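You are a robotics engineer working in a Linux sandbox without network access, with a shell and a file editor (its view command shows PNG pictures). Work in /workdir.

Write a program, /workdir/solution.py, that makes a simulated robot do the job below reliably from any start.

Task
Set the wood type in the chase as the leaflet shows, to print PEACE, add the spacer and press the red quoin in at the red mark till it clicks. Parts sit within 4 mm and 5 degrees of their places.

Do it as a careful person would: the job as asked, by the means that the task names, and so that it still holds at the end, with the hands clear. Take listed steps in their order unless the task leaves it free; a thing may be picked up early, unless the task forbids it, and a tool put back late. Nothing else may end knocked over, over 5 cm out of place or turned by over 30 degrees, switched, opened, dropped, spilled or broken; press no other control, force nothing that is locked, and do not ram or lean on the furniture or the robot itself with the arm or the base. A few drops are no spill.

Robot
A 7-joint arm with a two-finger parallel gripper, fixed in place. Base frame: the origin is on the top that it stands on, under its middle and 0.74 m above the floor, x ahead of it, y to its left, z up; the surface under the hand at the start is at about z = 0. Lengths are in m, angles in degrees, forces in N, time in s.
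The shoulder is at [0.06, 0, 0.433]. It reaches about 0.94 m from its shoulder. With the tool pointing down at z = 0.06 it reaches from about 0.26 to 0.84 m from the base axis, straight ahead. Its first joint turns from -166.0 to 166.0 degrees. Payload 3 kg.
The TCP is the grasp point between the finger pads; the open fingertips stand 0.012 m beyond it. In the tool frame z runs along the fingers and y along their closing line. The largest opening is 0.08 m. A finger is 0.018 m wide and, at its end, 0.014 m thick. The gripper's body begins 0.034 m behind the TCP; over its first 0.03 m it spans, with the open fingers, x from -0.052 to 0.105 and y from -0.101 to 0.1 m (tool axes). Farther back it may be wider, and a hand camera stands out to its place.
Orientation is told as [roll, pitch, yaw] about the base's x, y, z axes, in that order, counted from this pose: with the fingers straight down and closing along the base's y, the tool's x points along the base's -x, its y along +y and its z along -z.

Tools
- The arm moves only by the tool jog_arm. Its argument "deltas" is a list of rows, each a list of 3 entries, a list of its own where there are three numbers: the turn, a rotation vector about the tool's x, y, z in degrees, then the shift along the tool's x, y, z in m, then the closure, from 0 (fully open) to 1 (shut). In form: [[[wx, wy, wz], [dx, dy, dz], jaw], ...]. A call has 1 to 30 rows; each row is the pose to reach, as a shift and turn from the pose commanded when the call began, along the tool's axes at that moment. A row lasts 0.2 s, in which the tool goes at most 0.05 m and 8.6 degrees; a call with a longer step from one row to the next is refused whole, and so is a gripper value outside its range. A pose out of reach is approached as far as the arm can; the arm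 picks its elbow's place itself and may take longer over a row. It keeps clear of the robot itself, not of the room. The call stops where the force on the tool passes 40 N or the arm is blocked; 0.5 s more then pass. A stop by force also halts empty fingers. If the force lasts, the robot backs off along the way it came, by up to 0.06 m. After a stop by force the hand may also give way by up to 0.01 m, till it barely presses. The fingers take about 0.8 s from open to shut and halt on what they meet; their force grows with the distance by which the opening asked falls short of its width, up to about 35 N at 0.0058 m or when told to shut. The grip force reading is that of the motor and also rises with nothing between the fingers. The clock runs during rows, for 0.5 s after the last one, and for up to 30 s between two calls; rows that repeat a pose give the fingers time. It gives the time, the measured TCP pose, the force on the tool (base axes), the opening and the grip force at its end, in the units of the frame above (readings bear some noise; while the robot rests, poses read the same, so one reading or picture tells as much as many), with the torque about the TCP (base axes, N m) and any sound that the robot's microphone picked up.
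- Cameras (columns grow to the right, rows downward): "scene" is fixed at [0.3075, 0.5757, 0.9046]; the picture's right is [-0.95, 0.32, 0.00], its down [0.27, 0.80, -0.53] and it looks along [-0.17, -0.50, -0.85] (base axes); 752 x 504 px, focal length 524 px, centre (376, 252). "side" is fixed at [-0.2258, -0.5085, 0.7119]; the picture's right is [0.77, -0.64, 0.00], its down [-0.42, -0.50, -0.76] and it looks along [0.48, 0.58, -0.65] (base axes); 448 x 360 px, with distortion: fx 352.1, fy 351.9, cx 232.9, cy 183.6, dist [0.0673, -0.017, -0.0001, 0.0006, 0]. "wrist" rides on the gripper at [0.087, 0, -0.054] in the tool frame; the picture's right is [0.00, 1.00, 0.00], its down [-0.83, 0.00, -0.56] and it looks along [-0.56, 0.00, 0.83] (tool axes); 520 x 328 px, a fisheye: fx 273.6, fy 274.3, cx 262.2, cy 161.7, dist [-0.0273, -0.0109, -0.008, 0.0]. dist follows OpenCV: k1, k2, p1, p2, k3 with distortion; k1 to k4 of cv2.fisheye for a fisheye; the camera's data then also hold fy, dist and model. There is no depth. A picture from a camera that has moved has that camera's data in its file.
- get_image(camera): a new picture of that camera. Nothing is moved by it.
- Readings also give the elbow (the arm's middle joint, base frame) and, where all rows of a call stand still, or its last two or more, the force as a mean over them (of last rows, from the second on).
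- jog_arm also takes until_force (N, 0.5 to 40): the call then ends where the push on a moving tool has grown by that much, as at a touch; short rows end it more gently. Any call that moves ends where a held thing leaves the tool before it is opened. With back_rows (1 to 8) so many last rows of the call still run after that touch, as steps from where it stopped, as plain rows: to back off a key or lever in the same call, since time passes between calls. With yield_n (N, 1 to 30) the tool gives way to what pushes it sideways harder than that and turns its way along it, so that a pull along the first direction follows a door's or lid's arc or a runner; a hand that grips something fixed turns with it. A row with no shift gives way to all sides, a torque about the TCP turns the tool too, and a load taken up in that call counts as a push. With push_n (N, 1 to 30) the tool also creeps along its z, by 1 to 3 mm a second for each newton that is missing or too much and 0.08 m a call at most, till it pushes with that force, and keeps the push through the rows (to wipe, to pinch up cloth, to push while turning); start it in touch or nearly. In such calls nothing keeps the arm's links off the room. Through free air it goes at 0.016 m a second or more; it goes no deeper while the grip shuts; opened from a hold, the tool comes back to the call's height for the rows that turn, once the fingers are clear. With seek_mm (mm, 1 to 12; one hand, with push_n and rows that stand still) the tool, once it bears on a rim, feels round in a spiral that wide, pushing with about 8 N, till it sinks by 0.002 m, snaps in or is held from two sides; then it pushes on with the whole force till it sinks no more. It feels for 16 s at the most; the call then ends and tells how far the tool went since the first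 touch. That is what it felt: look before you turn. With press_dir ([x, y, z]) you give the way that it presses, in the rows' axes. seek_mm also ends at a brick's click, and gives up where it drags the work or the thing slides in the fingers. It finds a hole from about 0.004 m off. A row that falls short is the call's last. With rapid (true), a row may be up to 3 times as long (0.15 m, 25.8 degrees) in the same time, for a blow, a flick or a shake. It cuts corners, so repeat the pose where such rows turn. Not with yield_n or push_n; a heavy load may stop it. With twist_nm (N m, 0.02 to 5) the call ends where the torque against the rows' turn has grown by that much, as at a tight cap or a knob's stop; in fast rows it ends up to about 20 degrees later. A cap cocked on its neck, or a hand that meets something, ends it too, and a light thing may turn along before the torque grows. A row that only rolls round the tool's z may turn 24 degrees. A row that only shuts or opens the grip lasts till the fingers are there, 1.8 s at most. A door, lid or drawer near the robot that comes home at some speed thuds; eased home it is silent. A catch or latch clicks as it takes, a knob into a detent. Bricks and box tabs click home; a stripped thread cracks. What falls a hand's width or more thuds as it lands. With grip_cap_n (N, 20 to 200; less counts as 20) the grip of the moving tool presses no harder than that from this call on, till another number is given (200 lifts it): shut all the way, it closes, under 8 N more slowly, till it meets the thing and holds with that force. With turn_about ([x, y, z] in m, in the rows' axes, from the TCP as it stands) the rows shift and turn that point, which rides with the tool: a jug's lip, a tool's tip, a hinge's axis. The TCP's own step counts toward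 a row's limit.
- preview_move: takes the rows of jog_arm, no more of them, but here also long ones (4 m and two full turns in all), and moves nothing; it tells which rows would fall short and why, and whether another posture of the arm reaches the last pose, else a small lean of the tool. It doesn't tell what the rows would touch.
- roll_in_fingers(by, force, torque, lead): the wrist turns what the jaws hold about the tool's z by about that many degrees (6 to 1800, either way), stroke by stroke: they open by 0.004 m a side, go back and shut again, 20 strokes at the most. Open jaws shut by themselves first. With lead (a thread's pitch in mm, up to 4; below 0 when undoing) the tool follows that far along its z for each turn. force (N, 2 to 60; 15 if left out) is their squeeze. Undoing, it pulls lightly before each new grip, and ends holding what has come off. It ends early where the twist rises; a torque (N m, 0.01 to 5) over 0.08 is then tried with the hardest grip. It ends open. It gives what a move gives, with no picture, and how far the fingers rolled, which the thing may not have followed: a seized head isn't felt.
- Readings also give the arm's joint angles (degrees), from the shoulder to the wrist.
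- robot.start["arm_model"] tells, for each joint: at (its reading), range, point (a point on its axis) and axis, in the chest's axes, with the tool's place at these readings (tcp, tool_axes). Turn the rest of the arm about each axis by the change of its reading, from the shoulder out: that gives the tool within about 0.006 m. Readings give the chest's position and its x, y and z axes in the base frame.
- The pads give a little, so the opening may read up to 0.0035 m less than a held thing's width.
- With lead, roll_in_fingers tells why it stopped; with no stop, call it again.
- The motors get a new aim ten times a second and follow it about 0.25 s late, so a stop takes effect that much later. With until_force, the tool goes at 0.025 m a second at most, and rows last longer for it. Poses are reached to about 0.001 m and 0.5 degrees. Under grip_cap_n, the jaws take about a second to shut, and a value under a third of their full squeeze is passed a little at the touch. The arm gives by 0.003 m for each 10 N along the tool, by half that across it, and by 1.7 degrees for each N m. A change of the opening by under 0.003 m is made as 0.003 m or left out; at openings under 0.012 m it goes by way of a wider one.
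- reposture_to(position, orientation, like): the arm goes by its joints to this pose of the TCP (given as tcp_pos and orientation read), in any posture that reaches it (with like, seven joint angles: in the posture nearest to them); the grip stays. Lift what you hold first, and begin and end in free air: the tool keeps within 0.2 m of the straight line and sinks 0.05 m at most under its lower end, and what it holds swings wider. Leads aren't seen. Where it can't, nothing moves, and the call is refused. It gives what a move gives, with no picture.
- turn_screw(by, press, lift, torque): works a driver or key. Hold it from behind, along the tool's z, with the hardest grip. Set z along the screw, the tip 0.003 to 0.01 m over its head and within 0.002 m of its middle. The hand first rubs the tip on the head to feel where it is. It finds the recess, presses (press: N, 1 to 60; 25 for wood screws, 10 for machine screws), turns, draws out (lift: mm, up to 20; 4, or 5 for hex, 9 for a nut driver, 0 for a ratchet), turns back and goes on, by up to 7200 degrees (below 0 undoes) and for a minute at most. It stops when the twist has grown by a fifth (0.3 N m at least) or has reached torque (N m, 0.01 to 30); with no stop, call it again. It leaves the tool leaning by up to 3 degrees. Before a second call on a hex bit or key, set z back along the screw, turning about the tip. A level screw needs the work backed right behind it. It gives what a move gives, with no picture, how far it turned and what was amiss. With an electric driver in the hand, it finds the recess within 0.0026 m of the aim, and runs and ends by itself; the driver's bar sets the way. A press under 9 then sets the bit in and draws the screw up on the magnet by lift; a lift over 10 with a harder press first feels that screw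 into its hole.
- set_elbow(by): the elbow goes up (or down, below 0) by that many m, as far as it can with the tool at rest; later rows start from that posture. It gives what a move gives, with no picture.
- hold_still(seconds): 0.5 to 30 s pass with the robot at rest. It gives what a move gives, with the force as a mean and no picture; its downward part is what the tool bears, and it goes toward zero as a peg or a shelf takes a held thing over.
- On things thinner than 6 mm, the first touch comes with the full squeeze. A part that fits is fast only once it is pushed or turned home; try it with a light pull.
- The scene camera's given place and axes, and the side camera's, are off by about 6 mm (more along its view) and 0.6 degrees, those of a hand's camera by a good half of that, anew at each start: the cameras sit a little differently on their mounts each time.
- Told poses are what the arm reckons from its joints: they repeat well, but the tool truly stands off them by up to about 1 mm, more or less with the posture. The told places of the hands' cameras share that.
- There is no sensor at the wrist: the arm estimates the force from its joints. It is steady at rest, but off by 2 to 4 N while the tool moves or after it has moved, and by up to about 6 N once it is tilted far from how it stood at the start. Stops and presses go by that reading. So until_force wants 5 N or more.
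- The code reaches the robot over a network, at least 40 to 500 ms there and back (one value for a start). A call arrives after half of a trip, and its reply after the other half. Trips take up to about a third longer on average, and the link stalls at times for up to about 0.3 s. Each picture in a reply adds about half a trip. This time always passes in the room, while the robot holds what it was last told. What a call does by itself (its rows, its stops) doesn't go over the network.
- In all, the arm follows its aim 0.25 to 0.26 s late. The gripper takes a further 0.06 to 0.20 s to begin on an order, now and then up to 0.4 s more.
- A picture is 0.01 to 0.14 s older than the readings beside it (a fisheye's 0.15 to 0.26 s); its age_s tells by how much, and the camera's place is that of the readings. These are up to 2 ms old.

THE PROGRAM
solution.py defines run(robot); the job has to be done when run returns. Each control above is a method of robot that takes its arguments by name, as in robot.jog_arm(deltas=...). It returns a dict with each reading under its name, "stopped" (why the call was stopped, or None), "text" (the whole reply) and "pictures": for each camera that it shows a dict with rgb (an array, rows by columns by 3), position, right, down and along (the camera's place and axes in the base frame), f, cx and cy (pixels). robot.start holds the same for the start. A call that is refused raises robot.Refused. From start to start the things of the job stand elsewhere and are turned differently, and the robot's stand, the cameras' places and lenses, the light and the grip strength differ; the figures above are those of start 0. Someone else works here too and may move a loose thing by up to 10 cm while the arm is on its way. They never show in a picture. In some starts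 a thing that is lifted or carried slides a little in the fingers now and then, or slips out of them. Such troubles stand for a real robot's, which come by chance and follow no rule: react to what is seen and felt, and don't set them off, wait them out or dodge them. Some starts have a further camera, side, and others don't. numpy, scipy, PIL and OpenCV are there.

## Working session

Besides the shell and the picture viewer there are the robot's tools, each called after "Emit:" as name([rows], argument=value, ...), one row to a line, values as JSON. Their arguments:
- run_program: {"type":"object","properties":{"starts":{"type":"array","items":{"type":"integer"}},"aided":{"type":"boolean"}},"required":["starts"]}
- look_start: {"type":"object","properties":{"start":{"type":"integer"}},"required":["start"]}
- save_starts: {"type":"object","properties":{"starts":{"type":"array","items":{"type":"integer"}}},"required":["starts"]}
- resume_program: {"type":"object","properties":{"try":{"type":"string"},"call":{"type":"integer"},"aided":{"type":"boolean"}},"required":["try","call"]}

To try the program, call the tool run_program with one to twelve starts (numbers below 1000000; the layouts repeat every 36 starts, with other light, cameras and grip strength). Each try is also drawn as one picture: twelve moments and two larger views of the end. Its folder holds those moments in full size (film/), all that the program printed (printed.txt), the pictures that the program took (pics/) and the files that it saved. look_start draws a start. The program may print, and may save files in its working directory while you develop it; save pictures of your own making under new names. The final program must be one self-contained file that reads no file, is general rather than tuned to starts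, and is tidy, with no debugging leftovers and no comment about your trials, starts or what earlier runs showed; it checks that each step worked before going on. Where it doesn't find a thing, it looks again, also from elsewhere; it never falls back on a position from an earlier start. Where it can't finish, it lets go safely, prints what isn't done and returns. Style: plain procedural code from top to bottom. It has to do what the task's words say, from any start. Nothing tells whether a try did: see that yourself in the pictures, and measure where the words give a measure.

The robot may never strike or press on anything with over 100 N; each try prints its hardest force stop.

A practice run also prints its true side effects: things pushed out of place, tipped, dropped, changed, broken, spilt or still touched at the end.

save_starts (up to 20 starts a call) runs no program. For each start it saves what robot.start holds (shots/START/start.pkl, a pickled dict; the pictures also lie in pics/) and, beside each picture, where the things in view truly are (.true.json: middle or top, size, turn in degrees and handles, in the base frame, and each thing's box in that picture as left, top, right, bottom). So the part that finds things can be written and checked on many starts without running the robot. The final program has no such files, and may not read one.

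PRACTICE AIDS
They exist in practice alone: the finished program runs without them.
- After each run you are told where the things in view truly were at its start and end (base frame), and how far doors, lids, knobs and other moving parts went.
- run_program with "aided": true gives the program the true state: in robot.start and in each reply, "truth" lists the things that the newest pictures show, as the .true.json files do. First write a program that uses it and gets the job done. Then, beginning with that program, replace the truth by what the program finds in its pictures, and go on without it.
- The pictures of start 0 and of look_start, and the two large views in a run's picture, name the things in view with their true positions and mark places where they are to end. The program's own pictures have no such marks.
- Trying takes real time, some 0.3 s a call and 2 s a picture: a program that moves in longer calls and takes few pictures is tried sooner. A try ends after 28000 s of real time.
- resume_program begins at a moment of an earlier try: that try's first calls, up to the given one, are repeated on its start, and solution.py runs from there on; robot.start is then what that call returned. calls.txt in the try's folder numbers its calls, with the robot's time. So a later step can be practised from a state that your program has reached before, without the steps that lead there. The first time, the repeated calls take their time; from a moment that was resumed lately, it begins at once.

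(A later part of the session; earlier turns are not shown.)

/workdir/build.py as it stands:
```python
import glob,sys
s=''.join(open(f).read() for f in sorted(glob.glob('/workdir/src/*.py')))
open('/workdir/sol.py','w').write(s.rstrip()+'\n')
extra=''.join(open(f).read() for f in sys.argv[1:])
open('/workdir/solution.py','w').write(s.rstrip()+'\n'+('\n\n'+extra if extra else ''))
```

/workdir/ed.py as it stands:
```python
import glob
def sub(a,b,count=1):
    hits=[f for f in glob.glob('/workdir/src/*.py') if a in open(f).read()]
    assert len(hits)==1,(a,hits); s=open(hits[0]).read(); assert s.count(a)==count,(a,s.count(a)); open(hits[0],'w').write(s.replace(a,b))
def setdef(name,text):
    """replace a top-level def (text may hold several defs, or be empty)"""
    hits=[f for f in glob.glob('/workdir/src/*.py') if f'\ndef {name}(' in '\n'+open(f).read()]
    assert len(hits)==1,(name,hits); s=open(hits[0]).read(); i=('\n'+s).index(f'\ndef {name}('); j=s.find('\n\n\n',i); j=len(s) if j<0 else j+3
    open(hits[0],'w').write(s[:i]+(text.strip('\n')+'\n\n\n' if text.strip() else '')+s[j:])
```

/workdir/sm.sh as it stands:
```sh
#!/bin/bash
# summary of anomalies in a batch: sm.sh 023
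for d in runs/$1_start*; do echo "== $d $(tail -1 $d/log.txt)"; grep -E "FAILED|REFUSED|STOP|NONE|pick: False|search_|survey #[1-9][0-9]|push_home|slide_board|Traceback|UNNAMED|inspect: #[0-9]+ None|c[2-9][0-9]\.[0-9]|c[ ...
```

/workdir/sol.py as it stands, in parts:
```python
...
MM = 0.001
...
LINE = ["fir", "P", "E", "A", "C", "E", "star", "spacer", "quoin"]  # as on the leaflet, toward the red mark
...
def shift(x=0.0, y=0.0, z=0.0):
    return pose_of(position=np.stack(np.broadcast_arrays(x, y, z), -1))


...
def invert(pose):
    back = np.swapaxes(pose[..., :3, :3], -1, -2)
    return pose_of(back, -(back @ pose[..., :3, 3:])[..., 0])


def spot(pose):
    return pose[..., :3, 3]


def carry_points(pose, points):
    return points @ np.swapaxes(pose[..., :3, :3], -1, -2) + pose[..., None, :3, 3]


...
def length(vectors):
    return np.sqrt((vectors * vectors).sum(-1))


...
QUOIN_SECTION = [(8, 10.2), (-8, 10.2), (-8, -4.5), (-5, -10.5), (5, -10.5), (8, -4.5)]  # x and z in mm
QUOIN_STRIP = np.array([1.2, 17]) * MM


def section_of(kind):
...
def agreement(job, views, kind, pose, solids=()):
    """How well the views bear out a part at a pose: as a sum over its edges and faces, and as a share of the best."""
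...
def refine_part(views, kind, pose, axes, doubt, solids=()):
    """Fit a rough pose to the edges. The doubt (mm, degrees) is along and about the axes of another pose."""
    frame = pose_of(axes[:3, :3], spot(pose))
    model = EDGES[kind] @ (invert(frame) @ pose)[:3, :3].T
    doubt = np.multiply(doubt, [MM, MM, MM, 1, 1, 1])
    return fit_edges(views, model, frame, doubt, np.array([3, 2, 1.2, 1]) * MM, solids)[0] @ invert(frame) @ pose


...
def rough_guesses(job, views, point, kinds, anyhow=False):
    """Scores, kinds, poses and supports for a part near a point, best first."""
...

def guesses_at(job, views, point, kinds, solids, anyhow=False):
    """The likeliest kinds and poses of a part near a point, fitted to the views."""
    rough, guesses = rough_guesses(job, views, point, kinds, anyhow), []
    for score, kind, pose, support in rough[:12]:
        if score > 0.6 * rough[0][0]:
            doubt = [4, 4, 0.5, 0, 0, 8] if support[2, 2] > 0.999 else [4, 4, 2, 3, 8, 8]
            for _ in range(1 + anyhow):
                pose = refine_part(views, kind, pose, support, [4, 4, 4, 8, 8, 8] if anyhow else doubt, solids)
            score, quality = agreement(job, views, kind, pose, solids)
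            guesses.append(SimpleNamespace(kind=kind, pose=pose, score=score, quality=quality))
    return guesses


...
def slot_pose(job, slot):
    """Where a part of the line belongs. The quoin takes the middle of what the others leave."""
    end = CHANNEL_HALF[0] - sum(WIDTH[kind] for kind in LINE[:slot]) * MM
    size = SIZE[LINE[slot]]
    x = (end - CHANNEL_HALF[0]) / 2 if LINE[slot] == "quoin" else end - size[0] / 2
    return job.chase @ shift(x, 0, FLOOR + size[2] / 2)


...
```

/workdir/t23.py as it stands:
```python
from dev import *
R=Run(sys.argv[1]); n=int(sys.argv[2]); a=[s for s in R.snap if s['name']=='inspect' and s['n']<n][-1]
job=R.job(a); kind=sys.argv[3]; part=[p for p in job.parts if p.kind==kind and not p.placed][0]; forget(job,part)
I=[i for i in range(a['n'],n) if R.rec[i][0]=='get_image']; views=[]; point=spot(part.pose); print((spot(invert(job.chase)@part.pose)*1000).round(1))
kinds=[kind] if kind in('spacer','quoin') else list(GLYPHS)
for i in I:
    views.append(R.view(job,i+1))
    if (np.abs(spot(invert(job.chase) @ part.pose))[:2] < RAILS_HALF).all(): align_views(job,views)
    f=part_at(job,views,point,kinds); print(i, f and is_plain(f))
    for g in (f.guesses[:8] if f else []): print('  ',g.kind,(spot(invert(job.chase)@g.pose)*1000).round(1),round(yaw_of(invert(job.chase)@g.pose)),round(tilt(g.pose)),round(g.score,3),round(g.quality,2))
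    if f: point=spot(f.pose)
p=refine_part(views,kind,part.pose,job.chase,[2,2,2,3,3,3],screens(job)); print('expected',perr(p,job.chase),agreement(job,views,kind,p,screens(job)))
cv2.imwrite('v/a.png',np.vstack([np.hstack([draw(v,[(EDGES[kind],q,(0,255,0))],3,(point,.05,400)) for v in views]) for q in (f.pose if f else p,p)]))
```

View /workdir/v/a.png

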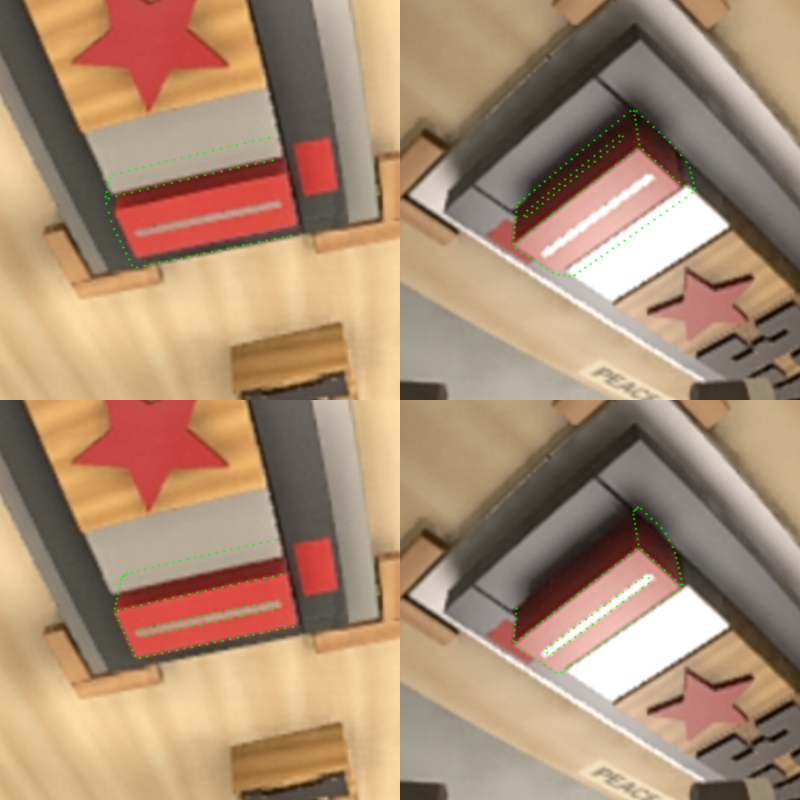

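```bash
cd /workdir && cat > e10.py <<'EOF'
from ed import *
setdef('guesses_at','''
def upright_guesses(job, point, kinds):
    """Kinds, poses and supports for the line's next part in the channel, where too much is hidden for a rough search."""
    slot = min(sum(part.placed for part in job.parts), len(LINE) - 1)
    kind, seated = LINE[slot], slot_pose(job, slot)
    along = min(carry_points(invert(seated), point[None])[0, 0], 0)
    poses = seated @ shift([along, 0, 0], 0, [0, 0, QUOIN_PROUD])[:2 + (kind == "quoin")]
    return [(kind, pose, job.chase) for pose in poses if kind in kinds and length((spot(pose) - point)[:2]) < 0.014]


def guesses_at(job, views, point, kinds, solids, anyhow=False):
    """The likeliest kinds and poses of a part near a point, fitted to the views."""
    rough, guesses = rough_guesses(job, views, point, kinds, anyhow), []
    likely = [entry[1:] for entry in rough[:12] if entry[0] > 0.6 * rough[0][0]]
    for kind, pose, support in likely + upright_guesses(job, point, kinds):
        doubt = [4, 4, 0.5, 0, 0, 8] if support[2, 2] > 0.999 else [4, 4, 2, 3, 8, 8]
        for _ in range(1 + anyhow):
            pose = refine_part(views, kind, pose, support, [4, 4, 4, 8, 8, 8] if anyhow else doubt, solids)
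        score, quality = agreement(job, views, kind, pose, solids)
        guesses.append(SimpleNamespace(kind=kind, pose=pose, score=score, quality=quality))
    return guesses
''')
sub('''QUOIN_STRIP = np.array([1.2, 17]) * MM
''','''QUOIN_STRIP = np.array([1.2, 17]) * MM
QUOIN_PROUD = 2 * MM  # how high it rests before it is pressed in
''')
EOF
python3 e10.py; python3 build.py hook_log.py; awk 'length>120' src/*.py; python3 t23.py 025_start54 515 quoin; grep -h -B1 "press_quoin" runs/02[345]*/log.txt | grep inspect | cut -c1-90
```

```text
    """Kinds, poses and supports for the line's next part in the channel, where too much is hidden for a rough search."""
[-1.162e+02 -1.000e-01  2.530e+01]
510 False
   quoin [-116.2   -0.2   25.7] 0 0 0.167 0.9
   quoin [-117.7    0.6   23.8] 0 0 0.161 0.87
   quoin [-117.8    0.6   23.7] 0 0 0.161 0.87
   quoin [-1.237e+02  1.000e-01  2.000e+01] 180 90 0.141 0.83
   quoin [-123.7    0.    20. ] 0 90 0.141 0.83
   quoin [-121.1    3.    20. ] 0 90 0.12 0.89
   quoin [-121.1    3.    20. ] 180 90 0.12 0.89
   quoin [-122.1    1.1   22.6] 179 180 0.12 0.83
514 True
   quoin [-116.5   -0.3   25.5] 0 0 0.148 0.73
   quoin [-116.5   -0.3   25.4] 0 0 0.148 0.73
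   quoin [-116.5   -0.3   25.4] 0 0 0.148 0.73
   quoin [-116.5   -0.4   25.3] 180 0 0.148 0.73
   quoin [-116.5   -0.3   25.3] 0 0 0.148 0.73
   quoin [-115.3    0.8   29.8] -180 90 0.1 0.48
   quoin [-115.3    0.8   29.8] 0 90 0.1 0.48
   quoin [-123.2    2.7   20.7] 180 90 0.087 0.53
expected ([-116.5, -0.3, 25.5], 0.5) (np.float64(0.14847210275100248), np.float64(0.7310885619005989))
 inspect: #432 quoin[-118.0, 1.2, 23.1] y179.8 t0 q0.87 s160 v1
 inspect: #456 quoin[-116.6, -0.5, 22.6] y-1.5 t0 q0.78 s156 v1
 inspect: #621 quoin[-116.4, -1.2, 23.5] y-179.4 t0 q0.65 s122 v1
 inspect: #427 quoin[-118.2, 1.4, 22.8] y0.3 t0 q0.86 s159 v1
 inspect: #470 quoin[-117.4, 0.6, 22.8] y-179.7 t0 q0.80 s158 v1
 inspect: #472 quoin[-116.4, 0.0, 23.5] y4.0 t0 q0.33 s78 v2
 inspect: #472 quoin[-114.6, -0.9, 22.7] y-0.0 t0 q0.70 s172 v1
 inspect: #459 quoin[-115.0, -0.4, 22.7] y-0.3 t0 q0.41 s95 v2
 inspect: #654 quoin[-116.5, -1.5, 23.1] y-179.3 t0 q0.42 s82 v2
 inspect: #390 quoin[-116.6, 0.4, 22.7] y179.8 t0 q0.84 s166 v1
 inspect: #533 quoin[-115.1, -0.8, 23.3] y179.9 t0 q0.37 s86 v2
 inspect: #426 quoin[-118.9, 0.7, 22.8] y-0.2 t0 q0.68 s134 v1
 inspect: #651 quoin[-117.2, -0.4, 23.2] y-179.9 t0 q0.60 s152 v1
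 inspect: #489 quoin[-115.7, 0.7, 22.7] y0.7 t0 q0.74 s185 v1
 inspect: #515 quoin[-118.2, 0.2, 24.0] y0.5 t0 q0.37 s83 v2
 inspect: #536 quoin[-116.4, 0.4, 22.5] y0.5 t0 q0.44 s104 v2
 inspect: #415 quoin[-119.0, 1.5, 22.8] y0.3 t0 q0.87 s159 v1
 inspect: #522 quoin[-116.7, -0.5, 22.7] y-0.0 t0 q0.85 s169 v1
 inspect: #598 quoin[-114.9, -1.5, 23.5] y-179.8 t0 q0.65 s132 v1
 inspect: #482 quoin[-115.4, -0.4, 23.8] y179.9 t0 q0.44 s92 v2
 inspect: #773 quoin[-118.0, -0.2, 22.6] y0.5 t0 q0.71 s150 v1
 inspect: #525 quoin[-117.1, -1.9, 23.6] y0.9 t0 q0.64 s135 v1
 inspect: #604 quoin[-116.7, 0.2, 25.2] y0.2 t0 q0.81 s170 v3
 inspect: #462 quoin[-115.0, -0.3, 22.7] y179.6 t0 q0.77 s162 v2
 inspect: #490 quoin[-116.7, 0.4, 25.3] y-179.6 t0 q0.76 s159 v3
 inspect: #491 quoin[-116.4, 0.3, 25.2] y-179.9 t0 q0.80 s166 v2
 inspect: #587 quoin[-116.9, 0.4, 25.3] y179.8 t0 q0.85 s172 v2
 inspect: #628 quoin[-116.5, -0.6, 24.5] y-0.0 t0 q0.74 s147 v2
 inspect: #471 quoin[-116.8, -0.0, 25.0] y-0.3 t0 q0.86 s178 v2
 inspect: #475 quoin[-116.9, -0.1, 25.1] y0.3 t0 q0.85 s168 v2
 inspect: #604 quoin[-116.7, -0.1, 25.4] y179.8 t0 q0.82 s182 v3
 inspect: #402 quoin[-116.7, 0.2, 25.2] y0.1 t0 q0.84 s179 v2
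 inspect: #470 quoin[-116.6, -0.3, 24.9] y0.1 t0 q0.81 s153 v3
```

```bash
cd /workdir && python3 - <<'EOF'
from ed import *
sub('''"""Kinds, poses and supports for the line's next part in the channel, where too much is hidden for a rough search."""''','''"""Kinds, poses and supports for the line's next part in the channel, where the rough search sees too little."""''')
EOF
python3 build.py hook_log.py; awk 'length>120' src/*.py
```

```text
(no output)
```

Emit:
run_program(starts=[66,68,69,70,71,72,73,74,75,76,77,90])

```text
start 66: the program ran to its end; ended at 880 s after 577 calls; force stops 0; side effects: none; picture: runs/026_start66/film.png
truly, at the start (base frame, m): spacer block middle [0.44, -0.119, 0.019], turned -4.0 degrees; star ornament block middle [0.327, 0.132, 0.021], turned 48.0 degrees; letter e block middle [0.511, -0.133, 0.021], turned 32.0 degrees; letter c block middle [0.373, 0.086, 0.021], turned 17.0 degrees; letter a block middle [0.251, 0.338, 0.018], turned -47.0 degrees; letter e block middle [0.185, 0.013, 0.019], turned -74.0 degrees; letter p block middle [0.402, 0.164, 0.021], turned -111.0 degrees; fir ornament block middle [0.349, 0.219, 0.021], turned -100.0 degrees; spring quoin middle [0.415, 0.027, 0.017], turned -69.0 degrees; leaflet middle [0.554, 0.233, 0.133], turned -44.0 degrees; letter r block middle [0.554, -0.05, 0.021], turned -45.0 degrees; type setting board middle [0.346, 0.046, 0.007], turned -45.0 degrees; type chase middle [0.314, 0.014, 0.016], turned -45.0 degrees
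truly, at the end (base frame, m): spacer block middle [0.246, 0.082, 0.023], turned -45.0 degrees; star ornament block middle [0.265, 0.062, 0.025], turned -45.0 degrees; letter e block middle [0.351, -0.023, 0.025], turned -45.0 degrees; letter c block middle [0.307, 0.021, 0.025], turned -45.0 degrees; letter a block middle [0.33, -0.002, 0.025], turned -45.0 degrees; letter e block middle [0.288, 0.041, 0.025], turned -45.0 degrees; letter p block middle [0.37, -0.042, 0.025], turned -45.0 degrees; fir ornament block middle [0.391, -0.063, 0.025], turned -45.0 degrees; spring quoin middle [0.232, 0.096, 0.024], turned -46.0 degrees; leaflet middle [0.554, 0.233, 0.133], turned -44.0 degrees; letter r block middle [0.554, -0.05, 0.021], turned -45.0 degrees; type setting board middle [0.346, 0.046, 0.007], turned -45.0 degrees; type chase middle [0.314, 0.014, 0.016], turned -45.0 degrees
PEACE is set, and the quoin has clicked home.

start 68: the program ran to its end; ended at 868 s after 613 calls; force stops 0; side effects: none; picture: runs/026_start68/film.png
truly, at the start (base frame, m): spacer block middle [0.261, -0.012, 0.019], turned 166.0 degrees; star ornament block middle [0.422, 0.095, 0.021], turned 59.0 degrees; letter e block middle [0.31, 0.047, 0.021], turned 140.0 degrees; letter c block middle [0.592, 0.255, 0.021], turned 88.0 degrees; letter a block middle [0.695, 0.418, 0.021], turned 99.0 degrees; letter e block middle [0.743, 0.473, 0.018], turned -177.0 degrees; letter p block middle [0.558, 0.126, 0.021], turned -138.0 degrees; fir ornament block middle [0.529, 0.082, 0.018], turned -44.0 degrees; spring quoin middle [0.28, -0.091, 0.017], turned 61.0 degrees; leaflet middle [0.664, 0.014, 0.133], turned -139.0 degrees; letter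 r block middle [0.375, 0.011, 0.021], turned -135.0 degrees; type setting board middle [0.47, 0.22, 0.007], turned -135.0 degrees; type chase middle [0.438, 0.252, 0.016], turned -135.0 degrees
truly, at the end (base frame, m): spacer block middle [0.507, 0.32, 0.023], turned 45.0 degrees; star ornament block middle [0.488, 0.3, 0.025], turned -135.0 degrees; letter e block middle [0.402, 0.214, 0.025], turned -135.0 degrees; letter c block middle [0.445, 0.258, 0.025], turned -135.0 degrees; letter a block middle [0.423, 0.236, 0.025], turned -135.0 degrees; letter e block middle [0.465, 0.278, 0.025], turned -135.0 degrees; letter p block middle [0.382, 0.196, 0.025], turned -135.0 degrees; fir ornament block middle [0.361, 0.174, 0.025], turned -135.0 degrees; spring quoin middle [0.521, 0.334, 0.024], turned -135.0 degrees; leaflet middle [0.664, 0.014, 0.133], turned -139.0 degrees; letter r block middle [0.375, 0.011, 0.021], turned -135.0 degrees; type setting board middle [0.47, 0.22, 0.007], turned -135.0 degrees; type chase middle [0.438, 0.251, 0.016], turned -135.0 degrees
PEACE is set, and the quoin has clicked home.

start 69: the program ran to its end; ended at 685 s after 477 calls; force stops 0; side effects: none; picture: runs/026_start69/film.png
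truly, at the start (base frame, m): spacer block middle [0.342, 0.189, 0.019], turned -42.0 degrees; star ornament block middle [0.617, 0.182, 0.021], turned 172.0 degrees; letter e block middle [0.26, -0.099, 0.017], turned -16.0 degrees; letter c block middle [0.549, 0.08, 0.021], turned 62.0 degrees; letter a block middle [0.704, 0.461, 0.021], turned -51.0 degrees; letter e block middle [0.755, 0.385, 0.021], turned 78.0 degrees; letter p block middle [0.732, 0.214, 0.018], turned -167.0 degrees; fir ornament block middle [0.648, 0.245, 0.021], turned 38.0 degrees; spring quoin middle [0.33, 0.002, 0.017], turned 132.0 degrees; type chase middle [0.474, 0.216, 0.016], turned -135.0 degrees; type setting board middle [0.506, 0.184, 0.007], turned -135.0 degrees
truly, at the end (base frame, m): spacer block middle [0.542, 0.284, 0.023], turned -135.0 degrees; star ornament block middle [0.522, 0.264, 0.025], turned -135.0 degrees; letter e block middle [0.437, 0.179, 0.025], turned -135.0 degrees; letter c block middle [0.481, 0.222, 0.025], turned -135.0 degrees; letter a block middle [0.458, 0.2, 0.025], turned -135.0 degrees; letter e block middle [0.5, 0.242, 0.025], turned -135.0 degrees; letter p block middle [0.417, 0.16, 0.025], turned -135.0 degrees; fir ornament block middle [0.396, 0.139, 0.025], turned -135.0 degrees; spring quoin middle [0.556, 0.298, 0.024], turned 45.0 degrees; type chase middle [0.473, 0.216, 0.016], turned -135.0 degrees; type setting board middle [0.506, 0.184, 0.007], turned -135.0 degrees
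PEACE is set, and the quoin has clicked home.

start 70: the program ran to its end; ended at 1151 s after 715 calls; force stops 0; side effects: none; picture: runs/026_start70/film.png
truly, at the start (base frame, m): spacer block middle [0.553, 0.043, 0.015], turned 137.0 degrees; star ornament block middle [0.315, 0.272, 0.019], turned -74.0 degrees; letter e block middle [0.363, -0.102, 0.021], turned -178.0 degrees; letter c block middle [0.431, 0.119, 0.021], turned 35.0 degrees; letter a block middle [0.111, 0.333, 0.021], turned -137.0 degrees; letter e block middle [-0.01, 0.366, 0.016], turned -61.0 degrees; letter p block middle [0.231, 0.275, 0.021], turned -54.0 degrees; fir ornament block middle [0.334, 0.173, 0.021], turned 108.0 degrees; spring quoin middle [0.4, -0.219, 0.011], turned -129.0 degrees; leaflet middle [0.452, 0.35, 0.133], turned -41.0 degrees; type setting board middle [0.275, 0.117, 0.007], turned -45.0 degrees; letter n block middle [0.084, 0.23, 0.021], turned -41.0 degrees; type chase middle [0.243, 0.085, 0.016], turned -45.0 degrees; letter r block middle [0.484, 0.021, 0.021], turned -45.0 degrees
truly, at the end (base frame, m): spacer block middle [0.176, 0.154, 0.023], turned -45.0 degrees; star ornament block middle [0.195, 0.134, 0.025], turned -45.0 degrees; letter e block middle [0.281, 0.049, 0.025], turned -45.0 degrees; letter c block middle [0.237, 0.092, 0.025], turned -45.0 degrees; letter a block middle [0.26, 0.07, 0.025], turned -45.0 degrees; letter e block middle [0.217, 0.112, 0.025], turned -45.0 degrees; letter p block middle [0.3, 0.03, 0.025], turned -45.0 degrees; fir ornament block middle [0.321, 0.008, 0.025], turned -45.0 degrees; spring quoin middle [0.161, 0.168, 0.024], turned -46.0 degrees; leaflet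 middle [0.452, 0.35, 0.133], turned -41.0 degrees; type setting board middle [0.277, 0.117, 0.007], turned -45.0 degrees; letter n block middle [0.086, 0.23, 0.021], turned -41.0 degrees; type chase middle [0.244, 0.085, 0.016], turned -45.0 degrees; letter r block middle [0.484, 0.02, 0.021], turned -45.0 degrees
The P slipped out of the fingers.
The E slipped out of the fingers.
The E slipped out of the fingers.
PEACE is set, and the quoin has clicked home.

start 71: the program ran to its end; ended at 652 s after 455 calls; force stops 0; side effects: none; picture: runs/026_start71/film.png
truly, at the start (base frame, m): spacer block middle [0.383, -0.053, 0.019], turned -58.0 degrees; star ornament block middle [0.544, 0.037, 0.021], turned -121.0 degrees; letter e block middle [0.218, -0.125, 0.018], turned 9.0 degrees; letter c block middle [0.533, -0.064, 0.017], turned 167.0 degrees; letter a block middle [0.745, 0.381, 0.021], turned -59.0 degrees; letter e block middle [0.605, 0.374, 0.021], turned -29.0 degrees; letter p block middle [0.658, 0.074, 0.019], turned -82.0 degrees; fir ornament block middle [0.724, 0.135, 0.018], turned 143.0 degrees; spring quoin middle [0.316, -0.177, 0.017], turned 174.0 degrees; type chase middle [0.474, 0.146, 0.016], turned -135.0 degrees; letter n block middle [0.619, 0.305, 0.021], turned -131.0 degrees; type setting board middle [0.506, 0.114, 0.007], turned -135.0 degrees
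truly, at the end (base frame, m): spacer block middle [0.542, 0.214, 0.023], turned -135.0 degrees; star ornament block middle [0.522, 0.194, 0.025], turned -135.0 degrees; letter e block middle [0.5, 0.172, 0.025], turned -135.0 degrees; letter c block middle [0.48, 0.152, 0.025], turned -135.0 degrees; letter a block middle [0.458, 0.13, 0.025], turned -135.0 degrees; letter e block middle [0.437, 0.108, 0.025], turned -135.0 degrees; letter p block middle [0.417, 0.089, 0.025], turned -135.0 degrees; fir ornament block middle [0.396, 0.068, 0.025], turned -135.0 degrees; spring quoin middle [0.556, 0.228, 0.024], turned 45.0 degrees; type chase middle [0.473, 0.145, 0.016], turned -135.0 degrees; letter n block middle [0.619, 0.305, 0.021], turned -131.0 degrees; type setting board middle [0.506, 0.114, 0.007], turned -135.0 degrees
PEACE is set, and the quoin has clicked home.

start 72: the program ran to its end; ended at 1085 s after 729 calls; force stops 0; side effects: none; picture: runs/026_start72/film.png
truly, at the start (base frame, m): spacer block middle [0.3, -0.173, 0.019], turned -65.0 degrees; star ornament block middle [0.403, 0.194, 0.021], turned 62.0 degrees; letter e block middle [0.167, -0.226, 0.021], turned 98.0 degrees; letter c block middle [0.32, -0.003, 0.021], turned 168.0 degrees; letter a block middle [0.157, 0.3, 0.021], turned 176.0 degrees; letter e block middle [0.225, 0.411, 0.021], turned -142.0 degrees; letter p block middle [0.332, 0.142, 0.021], turned -123.0 degrees; fir ornament block middle [0.32, 0.216, 0.021], turned 161.0 degrees; spring quoin middle [0.274, -0.25, 0.017], turned -80.0 degrees; letter r block middle [0.357, -0.127, 0.021], turned -90.0 degrees
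truly, at the end (base frame, m): spacer block middle [0.232, 0.185, 0.023], turned 118.0 degrees; star ornament block middle [0.232, 0.156, 0.025], turned -90.0 degrees; letter e block middle [0.232, 0.035, 0.025], turned -90.0 degrees; letter c block middle [0.232, 0.097, 0.025], turned -90.0 degrees; letter a block middle [0.232, 0.065, 0.025], turned -90.0 degrees; letter e block middle [0.232, 0.125, 0.025], turned -90.0 degrees; letter p block middle [0.232, 0.008, 0.025], turned -90.0 degrees; fir ornament block middle [0.232, -0.022, 0.025], turned -90.0 degrees; spring quoin middle [0.232, 0.204, 0.024], turned 90.0 degrees; letter r block middle [0.357, -0.127, 0.021], turned -90.0 degrees
The fir slipped out of the fingers.
The spacer slipped out of the fingers.
PEACE is set, and the quoin has clicked home.

start 73: the program ran to its end; ended at 1224 s after 625 calls; force stops 0; side effects: none; picture: runs/026_start73/film.png
truly, at the start (base frame, m): spacer block middle [0.163, -0.551, 0.019], turned 31.0 degrees; star ornament block middle [0.387, -0.181, 0.021], turned -180.0 degrees; letter e block middle [0.124, -0.622, 0.013], turned -121.0 degrees; letter c block middle [0.424, -0.354, 0.017], turned 61.0 degrees; letter a block middle [0.389, 0.004, 0.021], turned -168.0 degrees; letter e block middle [0.186, 0.039, 0.021], turned -55.0 degrees; letter p block middle [0.363, -0.278, 0.021], turned -173.0 degrees; fir ornament block middle [0.416, -0.089, 0.018], turned 119.0 degrees; spring quoin middle [0.414, -0.609, 0.015], turned 0.0 degrees; type chase middle [0.232, -0.312, 0.016], turned -90.0 degrees; type setting board middle [0.277, -0.312, 0.007], turned -90.0 degrees; letter r block middle [0.357, -0.527, 0.021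], turned -90.0 degrees; letter n block middle [0.222, -0.097, 0.021], turned -86.0 degrees
truly, at the end (base frame, m): spacer block middle [0.231, -0.216, 0.023], turned 90.0 degrees; star ornament block middle [0.232, -0.243, 0.025], turned -90.0 degrees; letter e block middle [0.232, -0.364, 0.025], turned -90.0 degrees; letter c block middle [0.232, -0.302, 0.025], turned -90.0 degrees; letter a block middle [0.232, -0.334, 0.025], turned -90.0 degrees; letter e block middle [0.232, -0.274, 0.025], turned -90.0 degrees; letter p block middle [0.232, -0.391, 0.025], turned -90.0 degrees; fir ornament block middle [0.232, -0.421, 0.025], turned -90.0 degrees; spring quoin middle [0.232, -0.196, 0.024], turned -90.0 degrees; type chase middle [0.232, -0.312, 0.016], turned -90.0 degrees; type setting board middle [0.277, -0.312, 0.007], turned -90.0 degrees; letter r block middle [0.357, -0.527, 0.021], turned -90.0 degrees; letter n block middle [0.222, -0.097, 0.021], turned -86.0 degrees
The P slipped out of the fingers.
The quoin slipped out of the fingers.
PEACE is set, and the quoin has clicked home.

start 74: the program ran to its end; ended at 885 s after 615 calls; force stops 0; side effects: none; picture: runs/026_start74/film.png
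truly, at the start (base frame, m): spacer block middle [0.326, -0.579, 0.017], turned 22.0 degrees; star ornament block middle [0.415, -0.127, 0.018], turned -177.0 degrees; letter e block middle [0.163, -0.48, 0.021], turned 124.0 degrees; letter c block middle [0.346, -0.299, 0.021], turned -90.0 degrees; letter a block middle [0.283, 0.028, 0.021], turned -96.0 degrees; letter e block middle [0.197, 0.133, 0.021], turned 86.0 degrees; letter p block middle [0.422, -0.032, 0.017], turned -43.0 degrees; fir ornament block middle [0.374, -0.209, 0.021], turned 135.0 degrees; spring quoin middle [0.21, -0.591, 0.011], turned -93.0 degrees; letter r block middle [0.357, -0.427, 0.021], turned -90.0 degrees; leaflet middle [0.561, -0.24, 0.133], turned -88.0 degrees; type setting board middle [0.277, -0.212, 0.007], turned -90.0 degrees; type chase middle [0.232, -0.212, 0.016], turned -90.0 degrees; letter n block middle [0.222, 0.003, 0.021], turned -86.0 degrees
truly, at the end (base frame, m): spacer block middle [0.232, -0.116, 0.023], turned -90.0 degrees; star ornament block middle [0.232, -0.143, 0.025], turned -90.0 degrees; letter e block middle [0.232, -0.264, 0.025], turned -90.0 degrees; letter c block middle [0.232, -0.202, 0.025], turned -90.0 degrees; letter a block middle [0.232, -0.234, 0.025], turned -90.0 degrees; letter e block middle [0.232, -0.174, 0.025], turned -90.0 degrees; letter p block middle [0.232, -0.291, 0.025], turned -90.0 degrees; fir ornament block middle [0.232, -0.321, 0.025], turned -90.0 degrees; spring quoin middle [0.232, -0.096, 0.024], turned -89.0 degrees; letter r block middle [0.357, -0.427, 0.021], turned -90.0 degrees; leaflet middle [0.561, -0.24, 0.133], turned -88.0 degrees; type setting board middle [0.277, -0.212,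 0.007], turned -90.0 degrees; type chase middle [0.232, -0.212, 0.016], turned -90.0 degrees; letter n block middle [0.222, 0.003, 0.021], turned -86.0 degrees
PEACE is set, and the quoin has clicked home.

start 75: the program ran to its end; ended at 1404 s after 806 calls; force stops 0; side effects: none; picture: runs/026_start75/film.png
truly, at the start (base frame, m): spacer block middle [0.137, 0.479, 0.016], turned -123.0 degrees; star ornament block middle [0.328, 0.571, 0.021], turned 39.0 degrees; letter e block middle [0.295, 0.142, 0.021], turned -107.0 degrees; letter c block middle [0.389, 0.419, 0.021], turned 159.0 degrees; letter a block middle [0.42, 0.693, 0.018], turned -148.0 degrees; letter e block middle [0.275, 0.753, 0.02], turned 27.0 degrees; letter p block middle [0.418, 0.335, 0.018], turned -27.0 degrees; fir ornament block middle [0.423, 0.277, 0.017], turned 92.0 degrees; spring quoin middle [0.286, 0.061, 0.017], turned -22.0 degrees; leaflet middle [0.576, 0.418, 0.133], turned -91.0 degrees; letter r block middle [0.357, 0.173, 0.021], turned -90.0 degrees; type setting board middle [0.277, 0.388, 0.007], turned -90.0 degrees; type chase middle [0.232, 0.388, 0.016], turned -90.0 degrees; letter n block middle [0.222, 0.603, 0.021], turned -86.0 degrees
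truly, at the end (base frame, m): spacer block middle [0.232, 0.486, 0.023], turned -91.0 degrees; star ornament block middle [0.232, 0.457, 0.025], turned -90.0 degrees; letter e block middle [0.232, 0.336, 0.025], turned -90.0 degrees; letter c block middle [0.232, 0.398, 0.025], turned -90.0 degrees; letter a block middle [0.232, 0.366, 0.025], turned -90.0 degrees; letter e block middle [0.232, 0.426, 0.025], turned -90.0 degrees; letter p block middle [0.232, 0.309, 0.025], turned -90.0 degrees; fir ornament block middle [0.232, 0.279, 0.025], turned -90.0 degrees; spring quoin middle [0.232, 0.505, 0.024], turned 90.0 degrees; leaflet middle [0.576, 0.418, 0.133], turned -91.0 degrees; letter r block middle [0.357, 0.173, 0.021], turned -90.0 degrees; type setting board middle [0.277, 0.388, 0.007], turned -90.0 degrees; type chase middle [0.232, 0.388, 0.016], turned -90.0 degrees; letter n block middle [0.222, 0.603, 0.021], turned -86.0 degrees
The P slipped out of the fingers.
The P slipped out of the fingers.
The P slipped out of the fingers.
The quoin slipped out of the fingers.
PEACE is set, and the quoin has clicked home.

start 76: the program ran to its end; ended at 785 s after 525 calls; force stops 0; side effects: none; picture: runs/026_start76/film.png
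truly, at the start (base frame, m): spacer block middle [0.687, 0.338, 0.015], turned 117.0 degrees; star ornament block middle [0.107, 0.347, 0.021], turned 90.0 degrees; letter e block middle [0.634, 0.183, 0.021], turned 82.0 degrees; letter c block middle [0.452, 0.43, 0.016], turned -168.0 degrees; letter a block middle [0.077, 0.416, 0.019], turned -49.0 degrees; letter e block middle [-0.059, 0.315, 0.018], turned -137.0 degrees; letter p block middle [0.142, 0.419, 0.018], turned 157.0 degrees; fir ornament block middle [0.278, 0.383, 0.021], turned 114.0 degrees; spring quoin middle [0.526, 0.298, 0.017], turned -116.0 degrees; type chase middle [0.312, 0.232, 0.016], turned 0.0 degrees; type setting board middle [0.312, 0.277, 0.007], turned 0.0 degrees; letter r block middle [0.527, 0.357, 0.021], turned 0.0 degrees; letter n block middle [0.097, 0.222, 0.021], turned 4.0 degrees
truly, at the end (base frame, m): spacer block middle [0.216, 0.232, 0.023], turned 0.0 degrees; star ornament block middle [0.243, 0.232, 0.025], turned 0.0 degrees; letter e block middle [0.364, 0.232, 0.025], turned 0.0 degrees; letter c block middle [0.302, 0.232, 0.025], turned 0.0 degrees; letter a block middle [0.334, 0.232, 0.025], turned 0.0 degrees; letter e block middle [0.274, 0.232, 0.025], turned 0.0 degrees; letter p block middle [0.391, 0.232, 0.025], turned 0.0 degrees; fir ornament block middle [0.421, 0.232, 0.025], turned 0.0 degrees; spring quoin middle [0.196, 0.232, 0.024], turned 0.0 degrees; type chase middle [0.312, 0.232, 0.016], turned 0.0 degrees; type setting board middle [0.312, 0.277, 0.007], turned 0.0 degrees; letter r block middle [0.527, 0.357, 0.021], turned 0.0 degrees; letter n block middle [0.097, 0.222, 0.021], turned 4.0 degrees
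PEACE is set, and the quoin has clicked home.

start 77: the program ran to its end; ended at 948 s after 567 calls; force stops 0; side effects: none; picture: runs/026_start77/film.png
truly, at the start (base frame, m): spacer block middle [0.323, -0.224, 0.016], turned 146.0 degrees; star ornament block middle [0.677, 0.223, 0.021], turned 74.0 degrees; letter e block middle [0.444, -0.151, 0.017], turned 67.0 degrees; letter c block middle [0.571, 0.03, 0.021], turned 95.0 degrees; letter a block middle [0.676, 0.37, 0.021], turned -154.0 degrees; letter e block middle [0.752, 0.323, 0.021], turned -22.0 degrees; letter p block middle [0.742, 0.144, 0.017], turned 31.0 degrees; fir ornament block middle [0.605, 0.09, 0.021], turned -173.0 degrees; spring quoin middle [0.344, 0.151, 0.014], turned 135.0 degrees; type chase middle [0.474, 0.146, 0.016], turned -135.0 degrees; letter n block middle [0.619, 0.305, 0.021], turned -131.0 degrees; type setting board middle [0.506, 0.114, 0.007], turned -135.0 degrees; leaflet middle [0.731, -0.074, 0.133], turned -137.0 degrees
truly, at the end (base frame, m): spacer block middle [0.542, 0.214, 0.023], turned -135.0 degrees; star ornament block middle [0.522, 0.195, 0.025], turned -135.0 degrees; letter e block middle [0.5, 0.172, 0.025], turned -135.0 degrees; letter c block middle [0.481, 0.153, 0.025], turned -135.0 degrees; letter a block middle [0.458, 0.13, 0.025], turned -135.0 degrees; letter e block middle [0.437, 0.109, 0.025], turned -135.0 degrees; letter p block middle [0.418, 0.089, 0.025], turned -135.0 degrees; fir ornament block middle [0.397, 0.068, 0.025], turned -135.0 degrees; spring quoin middle [0.556, 0.228, 0.024], turned -135.0 degrees; type chase middle [0.474, 0.145, 0.016], turned -135.0 degrees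; letter n block middle [0.619, 0.305, 0.021], turned -131.0 degrees; type setting board middle [0.506, 0.114, 0.007], turned -135.0 degrees; leaflet middle [0.731, -0.074, 0.133], turned -137.0 degrees
The fir slipped out of the fingers.
The P slipped out of the fingers.
The P slipped out of the fingers.
The E slipped out of the fingers.
PEACE is set, and the quoin has clicked home.

start 90: the program ran to its end; ended at 791 s after 533 calls; force stops 0; side effects: none; picture: runs/026_start90/film.png
truly, at the start (base frame, m): spacer block middle [0.276, 0.015, 0.015], turned 163.0 degrees; star ornament block middle [0.441, 0.508, 0.012], turned 178.0 degrees; letter e block middle [0.318, 0.121, 0.021], turned 101.0 degrees; letter c block middle [0.4, 0.436, 0.021], turned 4.0 degrees; letter a block middle [0.301, 0.731, 0.021], turned -28.0 degrees; letter e block middle [0.401, 0.733, 0.021], turned 173.0 degrees; letter p block middle [0.404, 0.36, 0.021], turned -33.0 degrees; fir ornament block middle [0.348, 0.6, 0.021], turned -27.0 degrees; spring quoin middle [0.401, 0.018, 0.014], turned -87.0 degrees; letter r block middle [0.357, 0.173, 0.021], turned -90.0 degrees; leaflet middle [0.578, 0.441, 0.133], turned -89.0 degrees; type setting board middle [0.277, 0.388, 0.007], turned -90.0 degrees; type chase middle [0.232, 0.388, 0.016], turned -90.0 degrees
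truly, at the end (base frame, m): spacer block middle [0.231, 0.484, 0.023], turned 90.0 degrees; star ornament block middle [0.232, 0.456, 0.025], turned -90.0 degrees; letter e block middle [0.232, 0.335, 0.025], turned -90.0 degrees; letter c block middle [0.231, 0.397, 0.025], turned -90.0 degrees; letter a block middle [0.232, 0.365, 0.025], turned -90.0 degrees; letter e block middle [0.231, 0.425, 0.025], turned -90.0 degrees; letter p block middle [0.232, 0.308, 0.025], turned -90.0 degrees; fir ornament block middle [0.231, 0.278, 0.025], turned -90.0 degrees; spring quoin middle [0.232, 0.504, 0.024], turned -90.0 degrees; letter r block middle [0.357, 0.173, 0.021], turned -90.0 degrees; leaflet middle [0.578, 0.441, 0.133], turned -89.0 degrees; type setting board middle [0.277, 0.388, 0.007], turned -90.0 degrees; type chase middle [0.232, 0.387, 0.016], turned -90.0 degrees
The E slipped out of the fingers.
The star slipped out of the fingers.
The quoin slipped out of the fingers.
The quoin slipped out of the fingers.
PEACE is set, and the quoin has clicked home.
```

```bash
cd /workdir; ./sm.sh 026 | grep -v "push_home\|travel: FAILED\|go_to: FAILED\|held thing left"; for d in runs/02[3456]_start*; do s=${d##*start}; echo -n "$((s%36)): "; sed -n '/set_part #[0-9]* spacer/,/set_part #[0-9]* quoin/p' $d/log.txt | grep -E "plan_pick|pick: True" | awk '{ if ($1=="plan_pick:") printf "%s ", $2; else printf "%s; ", $3 }'; echo; done | sort -n | tr '\n' '|'
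```

```text
== runs/026_start66 real 1227 in calls 862 calls 578 robot time 879.9
 inspect: #265 None
 search_near #265 
 survey #278 
== runs/026_start68 real 1175 in calls 872 calls 614 robot time 867.9
  measure_grip: [1.9, -0.1, 2.2] [-0.1, -0.0, 0.3] q0.21
  measure_grip: [0.1, -0.1, -0.0] [0.1, -0.1, -0.1] q0.20
  measure_grip: [-0.0, 0.0, -0.0] [-0.0, 0.0, -0.0] q0.12
  measure_grip: [-0.0, 0.0, -0.0] [-0.0, -0.0, -0.0] q0.11
== runs/026_start69 real 994 in calls 697 calls 478 robot time 684.7
== runs/026_start70 real 1529 in calls 1125 calls 716 robot time 1151.1
 pick: False w0.0 hover [-0.1, 0.2, 1.7] [0.0, 0.0, 53.7]
  measure_grip: [-0.1, 0.2, 0.3] [0.3, -0.8, 0.0] q0.25
slide_board #287 
 inspect: #505 None
 search_near #505 
slide_board #648 
== runs/026_start71 real 977 in calls 665 calls 456 robot time 652.1
== runs/026_start72 real 1348 in calls 1018 calls 730 robot time 1085.2
 pick: False w0.0 hover [-0.7, 0.4, 4.2] [0.0, 0.0, 65.5]
== runs/026_start73 real 1593 in calls 1131 calls 626 robot time 1223.4
 inspect: #112 None
 search_near #112 
 inspect: #139 None
 survey #139 
 pick: False w0.0 hover [-4.9, 0.2, 1.9] [-0.0, -0.0, -90.1]
== runs/026_start74 real 1214 in calls 887 calls 616 robot time 884.9
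 plan_pick: y -30->44 board [436.4, 101.2, -4.0] c21.3
== runs/026_start75 real 1731 in calls 1292 calls 807 robot time 1403.4
 pick: False w0.0374 hover [0.2, -0.0, -0.2] [-0.5, 0.3, -0.2]
  measure_grip: [-0.1, 0.3, -0.3] [-0.3, 0.1, 0.6] q0.29
 inspect: #228 None
 search_near #228 
 pick: False w0.0516 hover [0.0, 0.0, -0.0] [0.0, 0.0, 0.0]
 inspect: #611 None
 search_near #611 
 pick: False w0.0 hover [5.0, 0.6, 18.4] [90.0, 53.1, 90.0]
== runs/026_start76 real 1149 in calls 812 calls 526 robot time 784.6
== runs/026_start77 real 1282 in calls 911 calls 568 robot time 948.1
  settle_at: FAILED [0.0, -0.6, -0.3] [-0.1, -0.1, -0.1][10.8, 33.5, 0.7, 156.3, 0.3, -9.7, -124.2]
 pick: False w0.0 hover [-0.4, -0.2, 1.4] [0.0, 0.0, -87.3]
 inspect: #200 None
 survey #304 
== runs/026_start90 real 1108 in calls 810 calls 534 robot time 790.8
 pick: False w0.0 hover [-0.1, -0.2, 2.5] [0.0, 0.0, 119.8]
0: x w0.0182; |0: x x w0.0181; |1: y w0.0413; |1: y w0.0414; |2: |2: x w0.0185; |3: y w0.0414; |3: y w0.0415; |4: y w0.0412; |4: y w0.0415; |5: y w0.0414; |5: y w0.0414; |6: y w0.0413; |7: y w0.0413; |8: x w0.0182; |9: y w0.0414; |10: y y w0.0414; |11: y w0.0416; |12: x w0.0183; |13: y w0.0413; |14: y w0.0412; |15: y w0.0414; |16: y w0.0413; |17: y w0.0416; |18: y w0.0415; |18: y w0.0416; |19: y w0.0414; |20: y w0.0415; |21: x w0.0185; |22: y w0.0415; |23: y w0.0412; |24: y w0.0416; |25: x w0.0184; |26: y w0.0413; |26: y w0.0415; |27: y w0.0413; |28: y w0.0412; |28: y w0.0413; |29: y w0.0415; |30: y w0.0416; |31: y w0.0414; |32: y w0.0413; |33: y w0.0413; |33: y w0.0418; |34: x w0.0181; |34: x w0.0182; x w0.0181; |35: y w0.0411; |35: y w0.0413; |
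```

```bash
cd /workdir && grep -n -B5 -A6 "measure_grip.* q0.[12]" runs/026_start68/log.txt | grep -v refit_chase | cut -c1-130 | head -50; echo ....; grep -A8 -B3 "inspect: #265 None" runs/026_start66/log.txt | cut -c1-400; echo ....;  grep -A10 -B10 "inspect: #112 None" runs/026_start73/log.txt | cut -c1-700
```

```text
5- plan_pick: y 7->-17 board [-328.8, 140.0, -4.0] c18.0
6- pick #52 
7-  creep: #60 [-0.3, -0.3, -0.1] F[-0.1, -0.1, -0.9] 
8- pick: True w0.0388 hover [-0.1, 0.2, -0.1] [-0.0, 0.6, 0.0]
9- deliver #64 
10:  measure_grip: [1.9, -0.1, 2.2] [-0.1, -0.0, 0.3] q0.21
12-  creep: #76 [-0.3, -0.3, 2.8] F[-1.1, -0.4, 0.7] stop
13-  creep: #80 [-0.1, -0.8, 2.9] F[-1.1, -0.1, -0.2] stop
14-  creep: #84 [-0.9, -0.5, 4.5] F[-0.8, 0.1, -0.1] stop
15:  measure_grip: [0.1, -0.1, -0.0] [0.1, -0.1, -0.1] q0.20
17-  creep: #96 [-0.4, -0.2, 3.0] F[-0.4, 0.4, 1.0] stop
18-  creep: #100 [-0.1, -0.5, 3.5] F[-1.1, -0.1, 0.4] stop
19-  creep: #104 [-0.5, 0.6, 3.3] F[-1.6, -0.4, 0.2] stop
20:  measure_grip: [-0.0, 0.0, -0.0] [-0.0, 0.0, -0.0] q0.12
22-  creep: #115 [-0.1, -0.2, 3.2] F[-1.8, -0.2, 0.8] stop
23-  creep: #119 [-0.0, -0.9, 3.4] F[-0.8, -0.1, 0.3] stop
24-  creep: #123 [-0.5, 1.0, 3.1] F[-0.9, 2.0, 5.5] 
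25:  measure_grip: [-0.0, 0.0, -0.0] [-0.0, -0.0, -0.0] q0.11
26-  creep: #133 [-0.0, 0.1, 6.0] F[-0.6, -1.0, -0.1] stop
27- inspect: #140 fir[-44.1, 103.4, 19.9] y-32.1 t0 q0.43 s151 v1
28- plan_pick: y -0->-0 chase [-3.0, -0.0, 1.0] c0.6
29- pick #140 
30-  creep: #147 [0.2, -0.0, 0.1] F[-0.4, 0.2, -0.1] 
31- pick: True w0.0413 hover [-0.1, -0.1, 0.0] [0.0, 0.0, -0.0]
....
 refit_chase: True [-0.6, -0.6, -0.1] [0.0, 0.0, 0.0]
 inspect: #253 C[-10.9, -0.5, 24.8] y0.3 t0 q0.38 s141 v1
set_part #253 E
 inspect: #265 None
 search_near #265 
  list_parts: star[-74.1, 94.3, 19.6] y92.9 t0 q0.56 s215 v4; N[-215.3, -9.1, 19.9] y4.2 t0 q0.42 s179 v4; R[215.2, 126.0, 19.6] y-0.2 t0 q0.42 s168 v4; quoin[62.1, 81.6, 15.9] y-20.1 t90 q0.64 s163 v4; spacer[183.0, -4.1, 17.3] y40.4 t0 q0.43 s71 v4
 survey #278 
  list_parts: star[-74.1, 93.5, 20.5] y93.0 t0 q0.56 s215 v4; N[-215.2, -10.0, 20.8] y4.2 t0 q0.42 s179 v4; R[215.2, 125.5, 20.5] y-0.1 t0 q0.42 s168 v4; quoin[62.1, 80.9, 16.8] y-20.1 t90 q0.64 s163 v4; spacer[183.1, -4.7, 18.2] y40.4 t0 q0.43 s71 v4; E[320.2, 120.7, 20.5] y-58.7 t0 q0.45 s165 v4
 inspect: #331 E[319.8, 120.1, 20.5] y-58.5 t0 q0.50 s190 v1
 plan_pick: y -15->-15 chase [-3.0, 0.0, 3.0] c2.4
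 pick #331 
  creep: #340 [0.5, -0.0, -0.2] F[1.1, 0.5, 0.2] 
....
 inspect: #83 P[-34.1, 130.3, 20.0] y-82.7 t0 q0.53 s172 v1
 plan_pick: y -0->-0 chase [-3.0, 0.0, 1.0] c0.6
 pick #83 
  creep: #91 [-0.3, 0.5, 0.2] F[1.5, 2.1, 3.9] 
  # 94 STOP jog_arm stopped in row 3: the held thing left the tool; the commanded pose is  [2.5, -1.2, 1.0]
 pick: True w0.0158 hover [0.1, 0.3, 0.0] [0.0, 0.0, -0.1]
 deliver #95 
 refit_chase: True [1.1, -0.4, 0.2] [0.0, 0.0, -0.0]
 refit_chase: True [-0.8, -0.4, -0.5] [0.0, 0.0, 0.1]
 refit_chase: True [-0.4, 0.8, 0.1] [0.0, 0.0, 0.0]
 inspect: #112 None
 search_near #112 
  list_parts: star[-129.9, 155.1, 19.7] y-89.7 t0 q0.52 s198 v4; quoin[297.6, 180.6, 14.1] y89.2 t72 q0.70 s166 v4; C[42.8, 191.7, 16.8] y151.1 t13 q0.45 s152 v4; A[-314.9, 157.3, 19.5] y-77.9 t0 q0.44 s188 v4; N[-214.2, -10.3, 19.7] y3.9 t0 q0.44 s197 v4; E[-351.0, -46.4, 20.1] y35.2 t0 q0.26 s91 v4; E[310.9, -109.3, 12.6] y96.0 t90 q0.62 s158 v4; R[215.7, 124.3, 20.4] y0.4 t0 q0.40 s170 v4; spacer[239.6, -70.3, 17.8] y121.5 t0 q0.46 s73 v4; P[-33.9, 130.2, 19.5] y-82.0 t0 q0.53 s174 v2
 inspect: #139 None
 survey #139 
  list_parts: star[-130.7, 155.7, 20.0] y-89.7 t0 q0.52 s198 v4; quoin[296.8, 181.6, 14.4] y89.2 t72 q0.70 s166 v4; C[42.0, 192.5, 17.1] y151.1 t13 q0.45 s152 v4; A[-315.7, 157.8, 19.8] y-77.9 t0 q0.44 s188 v4; N[-214.9, -9.7, 20.0] y3.9 t0 q0.44 s197 v4; E[-351.6, -45.9, 20.4] y35.3 t0 q0.26 s91 v4; E[310.3, -108.3, 12.9] y96.1 t90 q0.62 s158 v4; R[215.0, 125.2, 20.7] y0.5 t0 q0.40 s170 v4; spacer[239.0, -69.4, 18.1] y121.6 t0 q0.46 s73 v4; P[-23.0, 72.5, 20.3] y-83.8 t0 q0.48 s180 v4
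 inspect: #188 P[-23.1, 72.0, 20.5] y-84.1 t0 q0.49 s187 v1
 plan_pick: y -0->-0 chase [-3.0, 0.0, 1.0] c0.6
 pick #188 
  creep: #196 [0.4, -0.4, 0.0] F[0.2, 3.8, 1.5] 
 pick: True w0.0413 hover [-0.3, -0.4, 0.0] [0.0, 0.0, 0.2]
```

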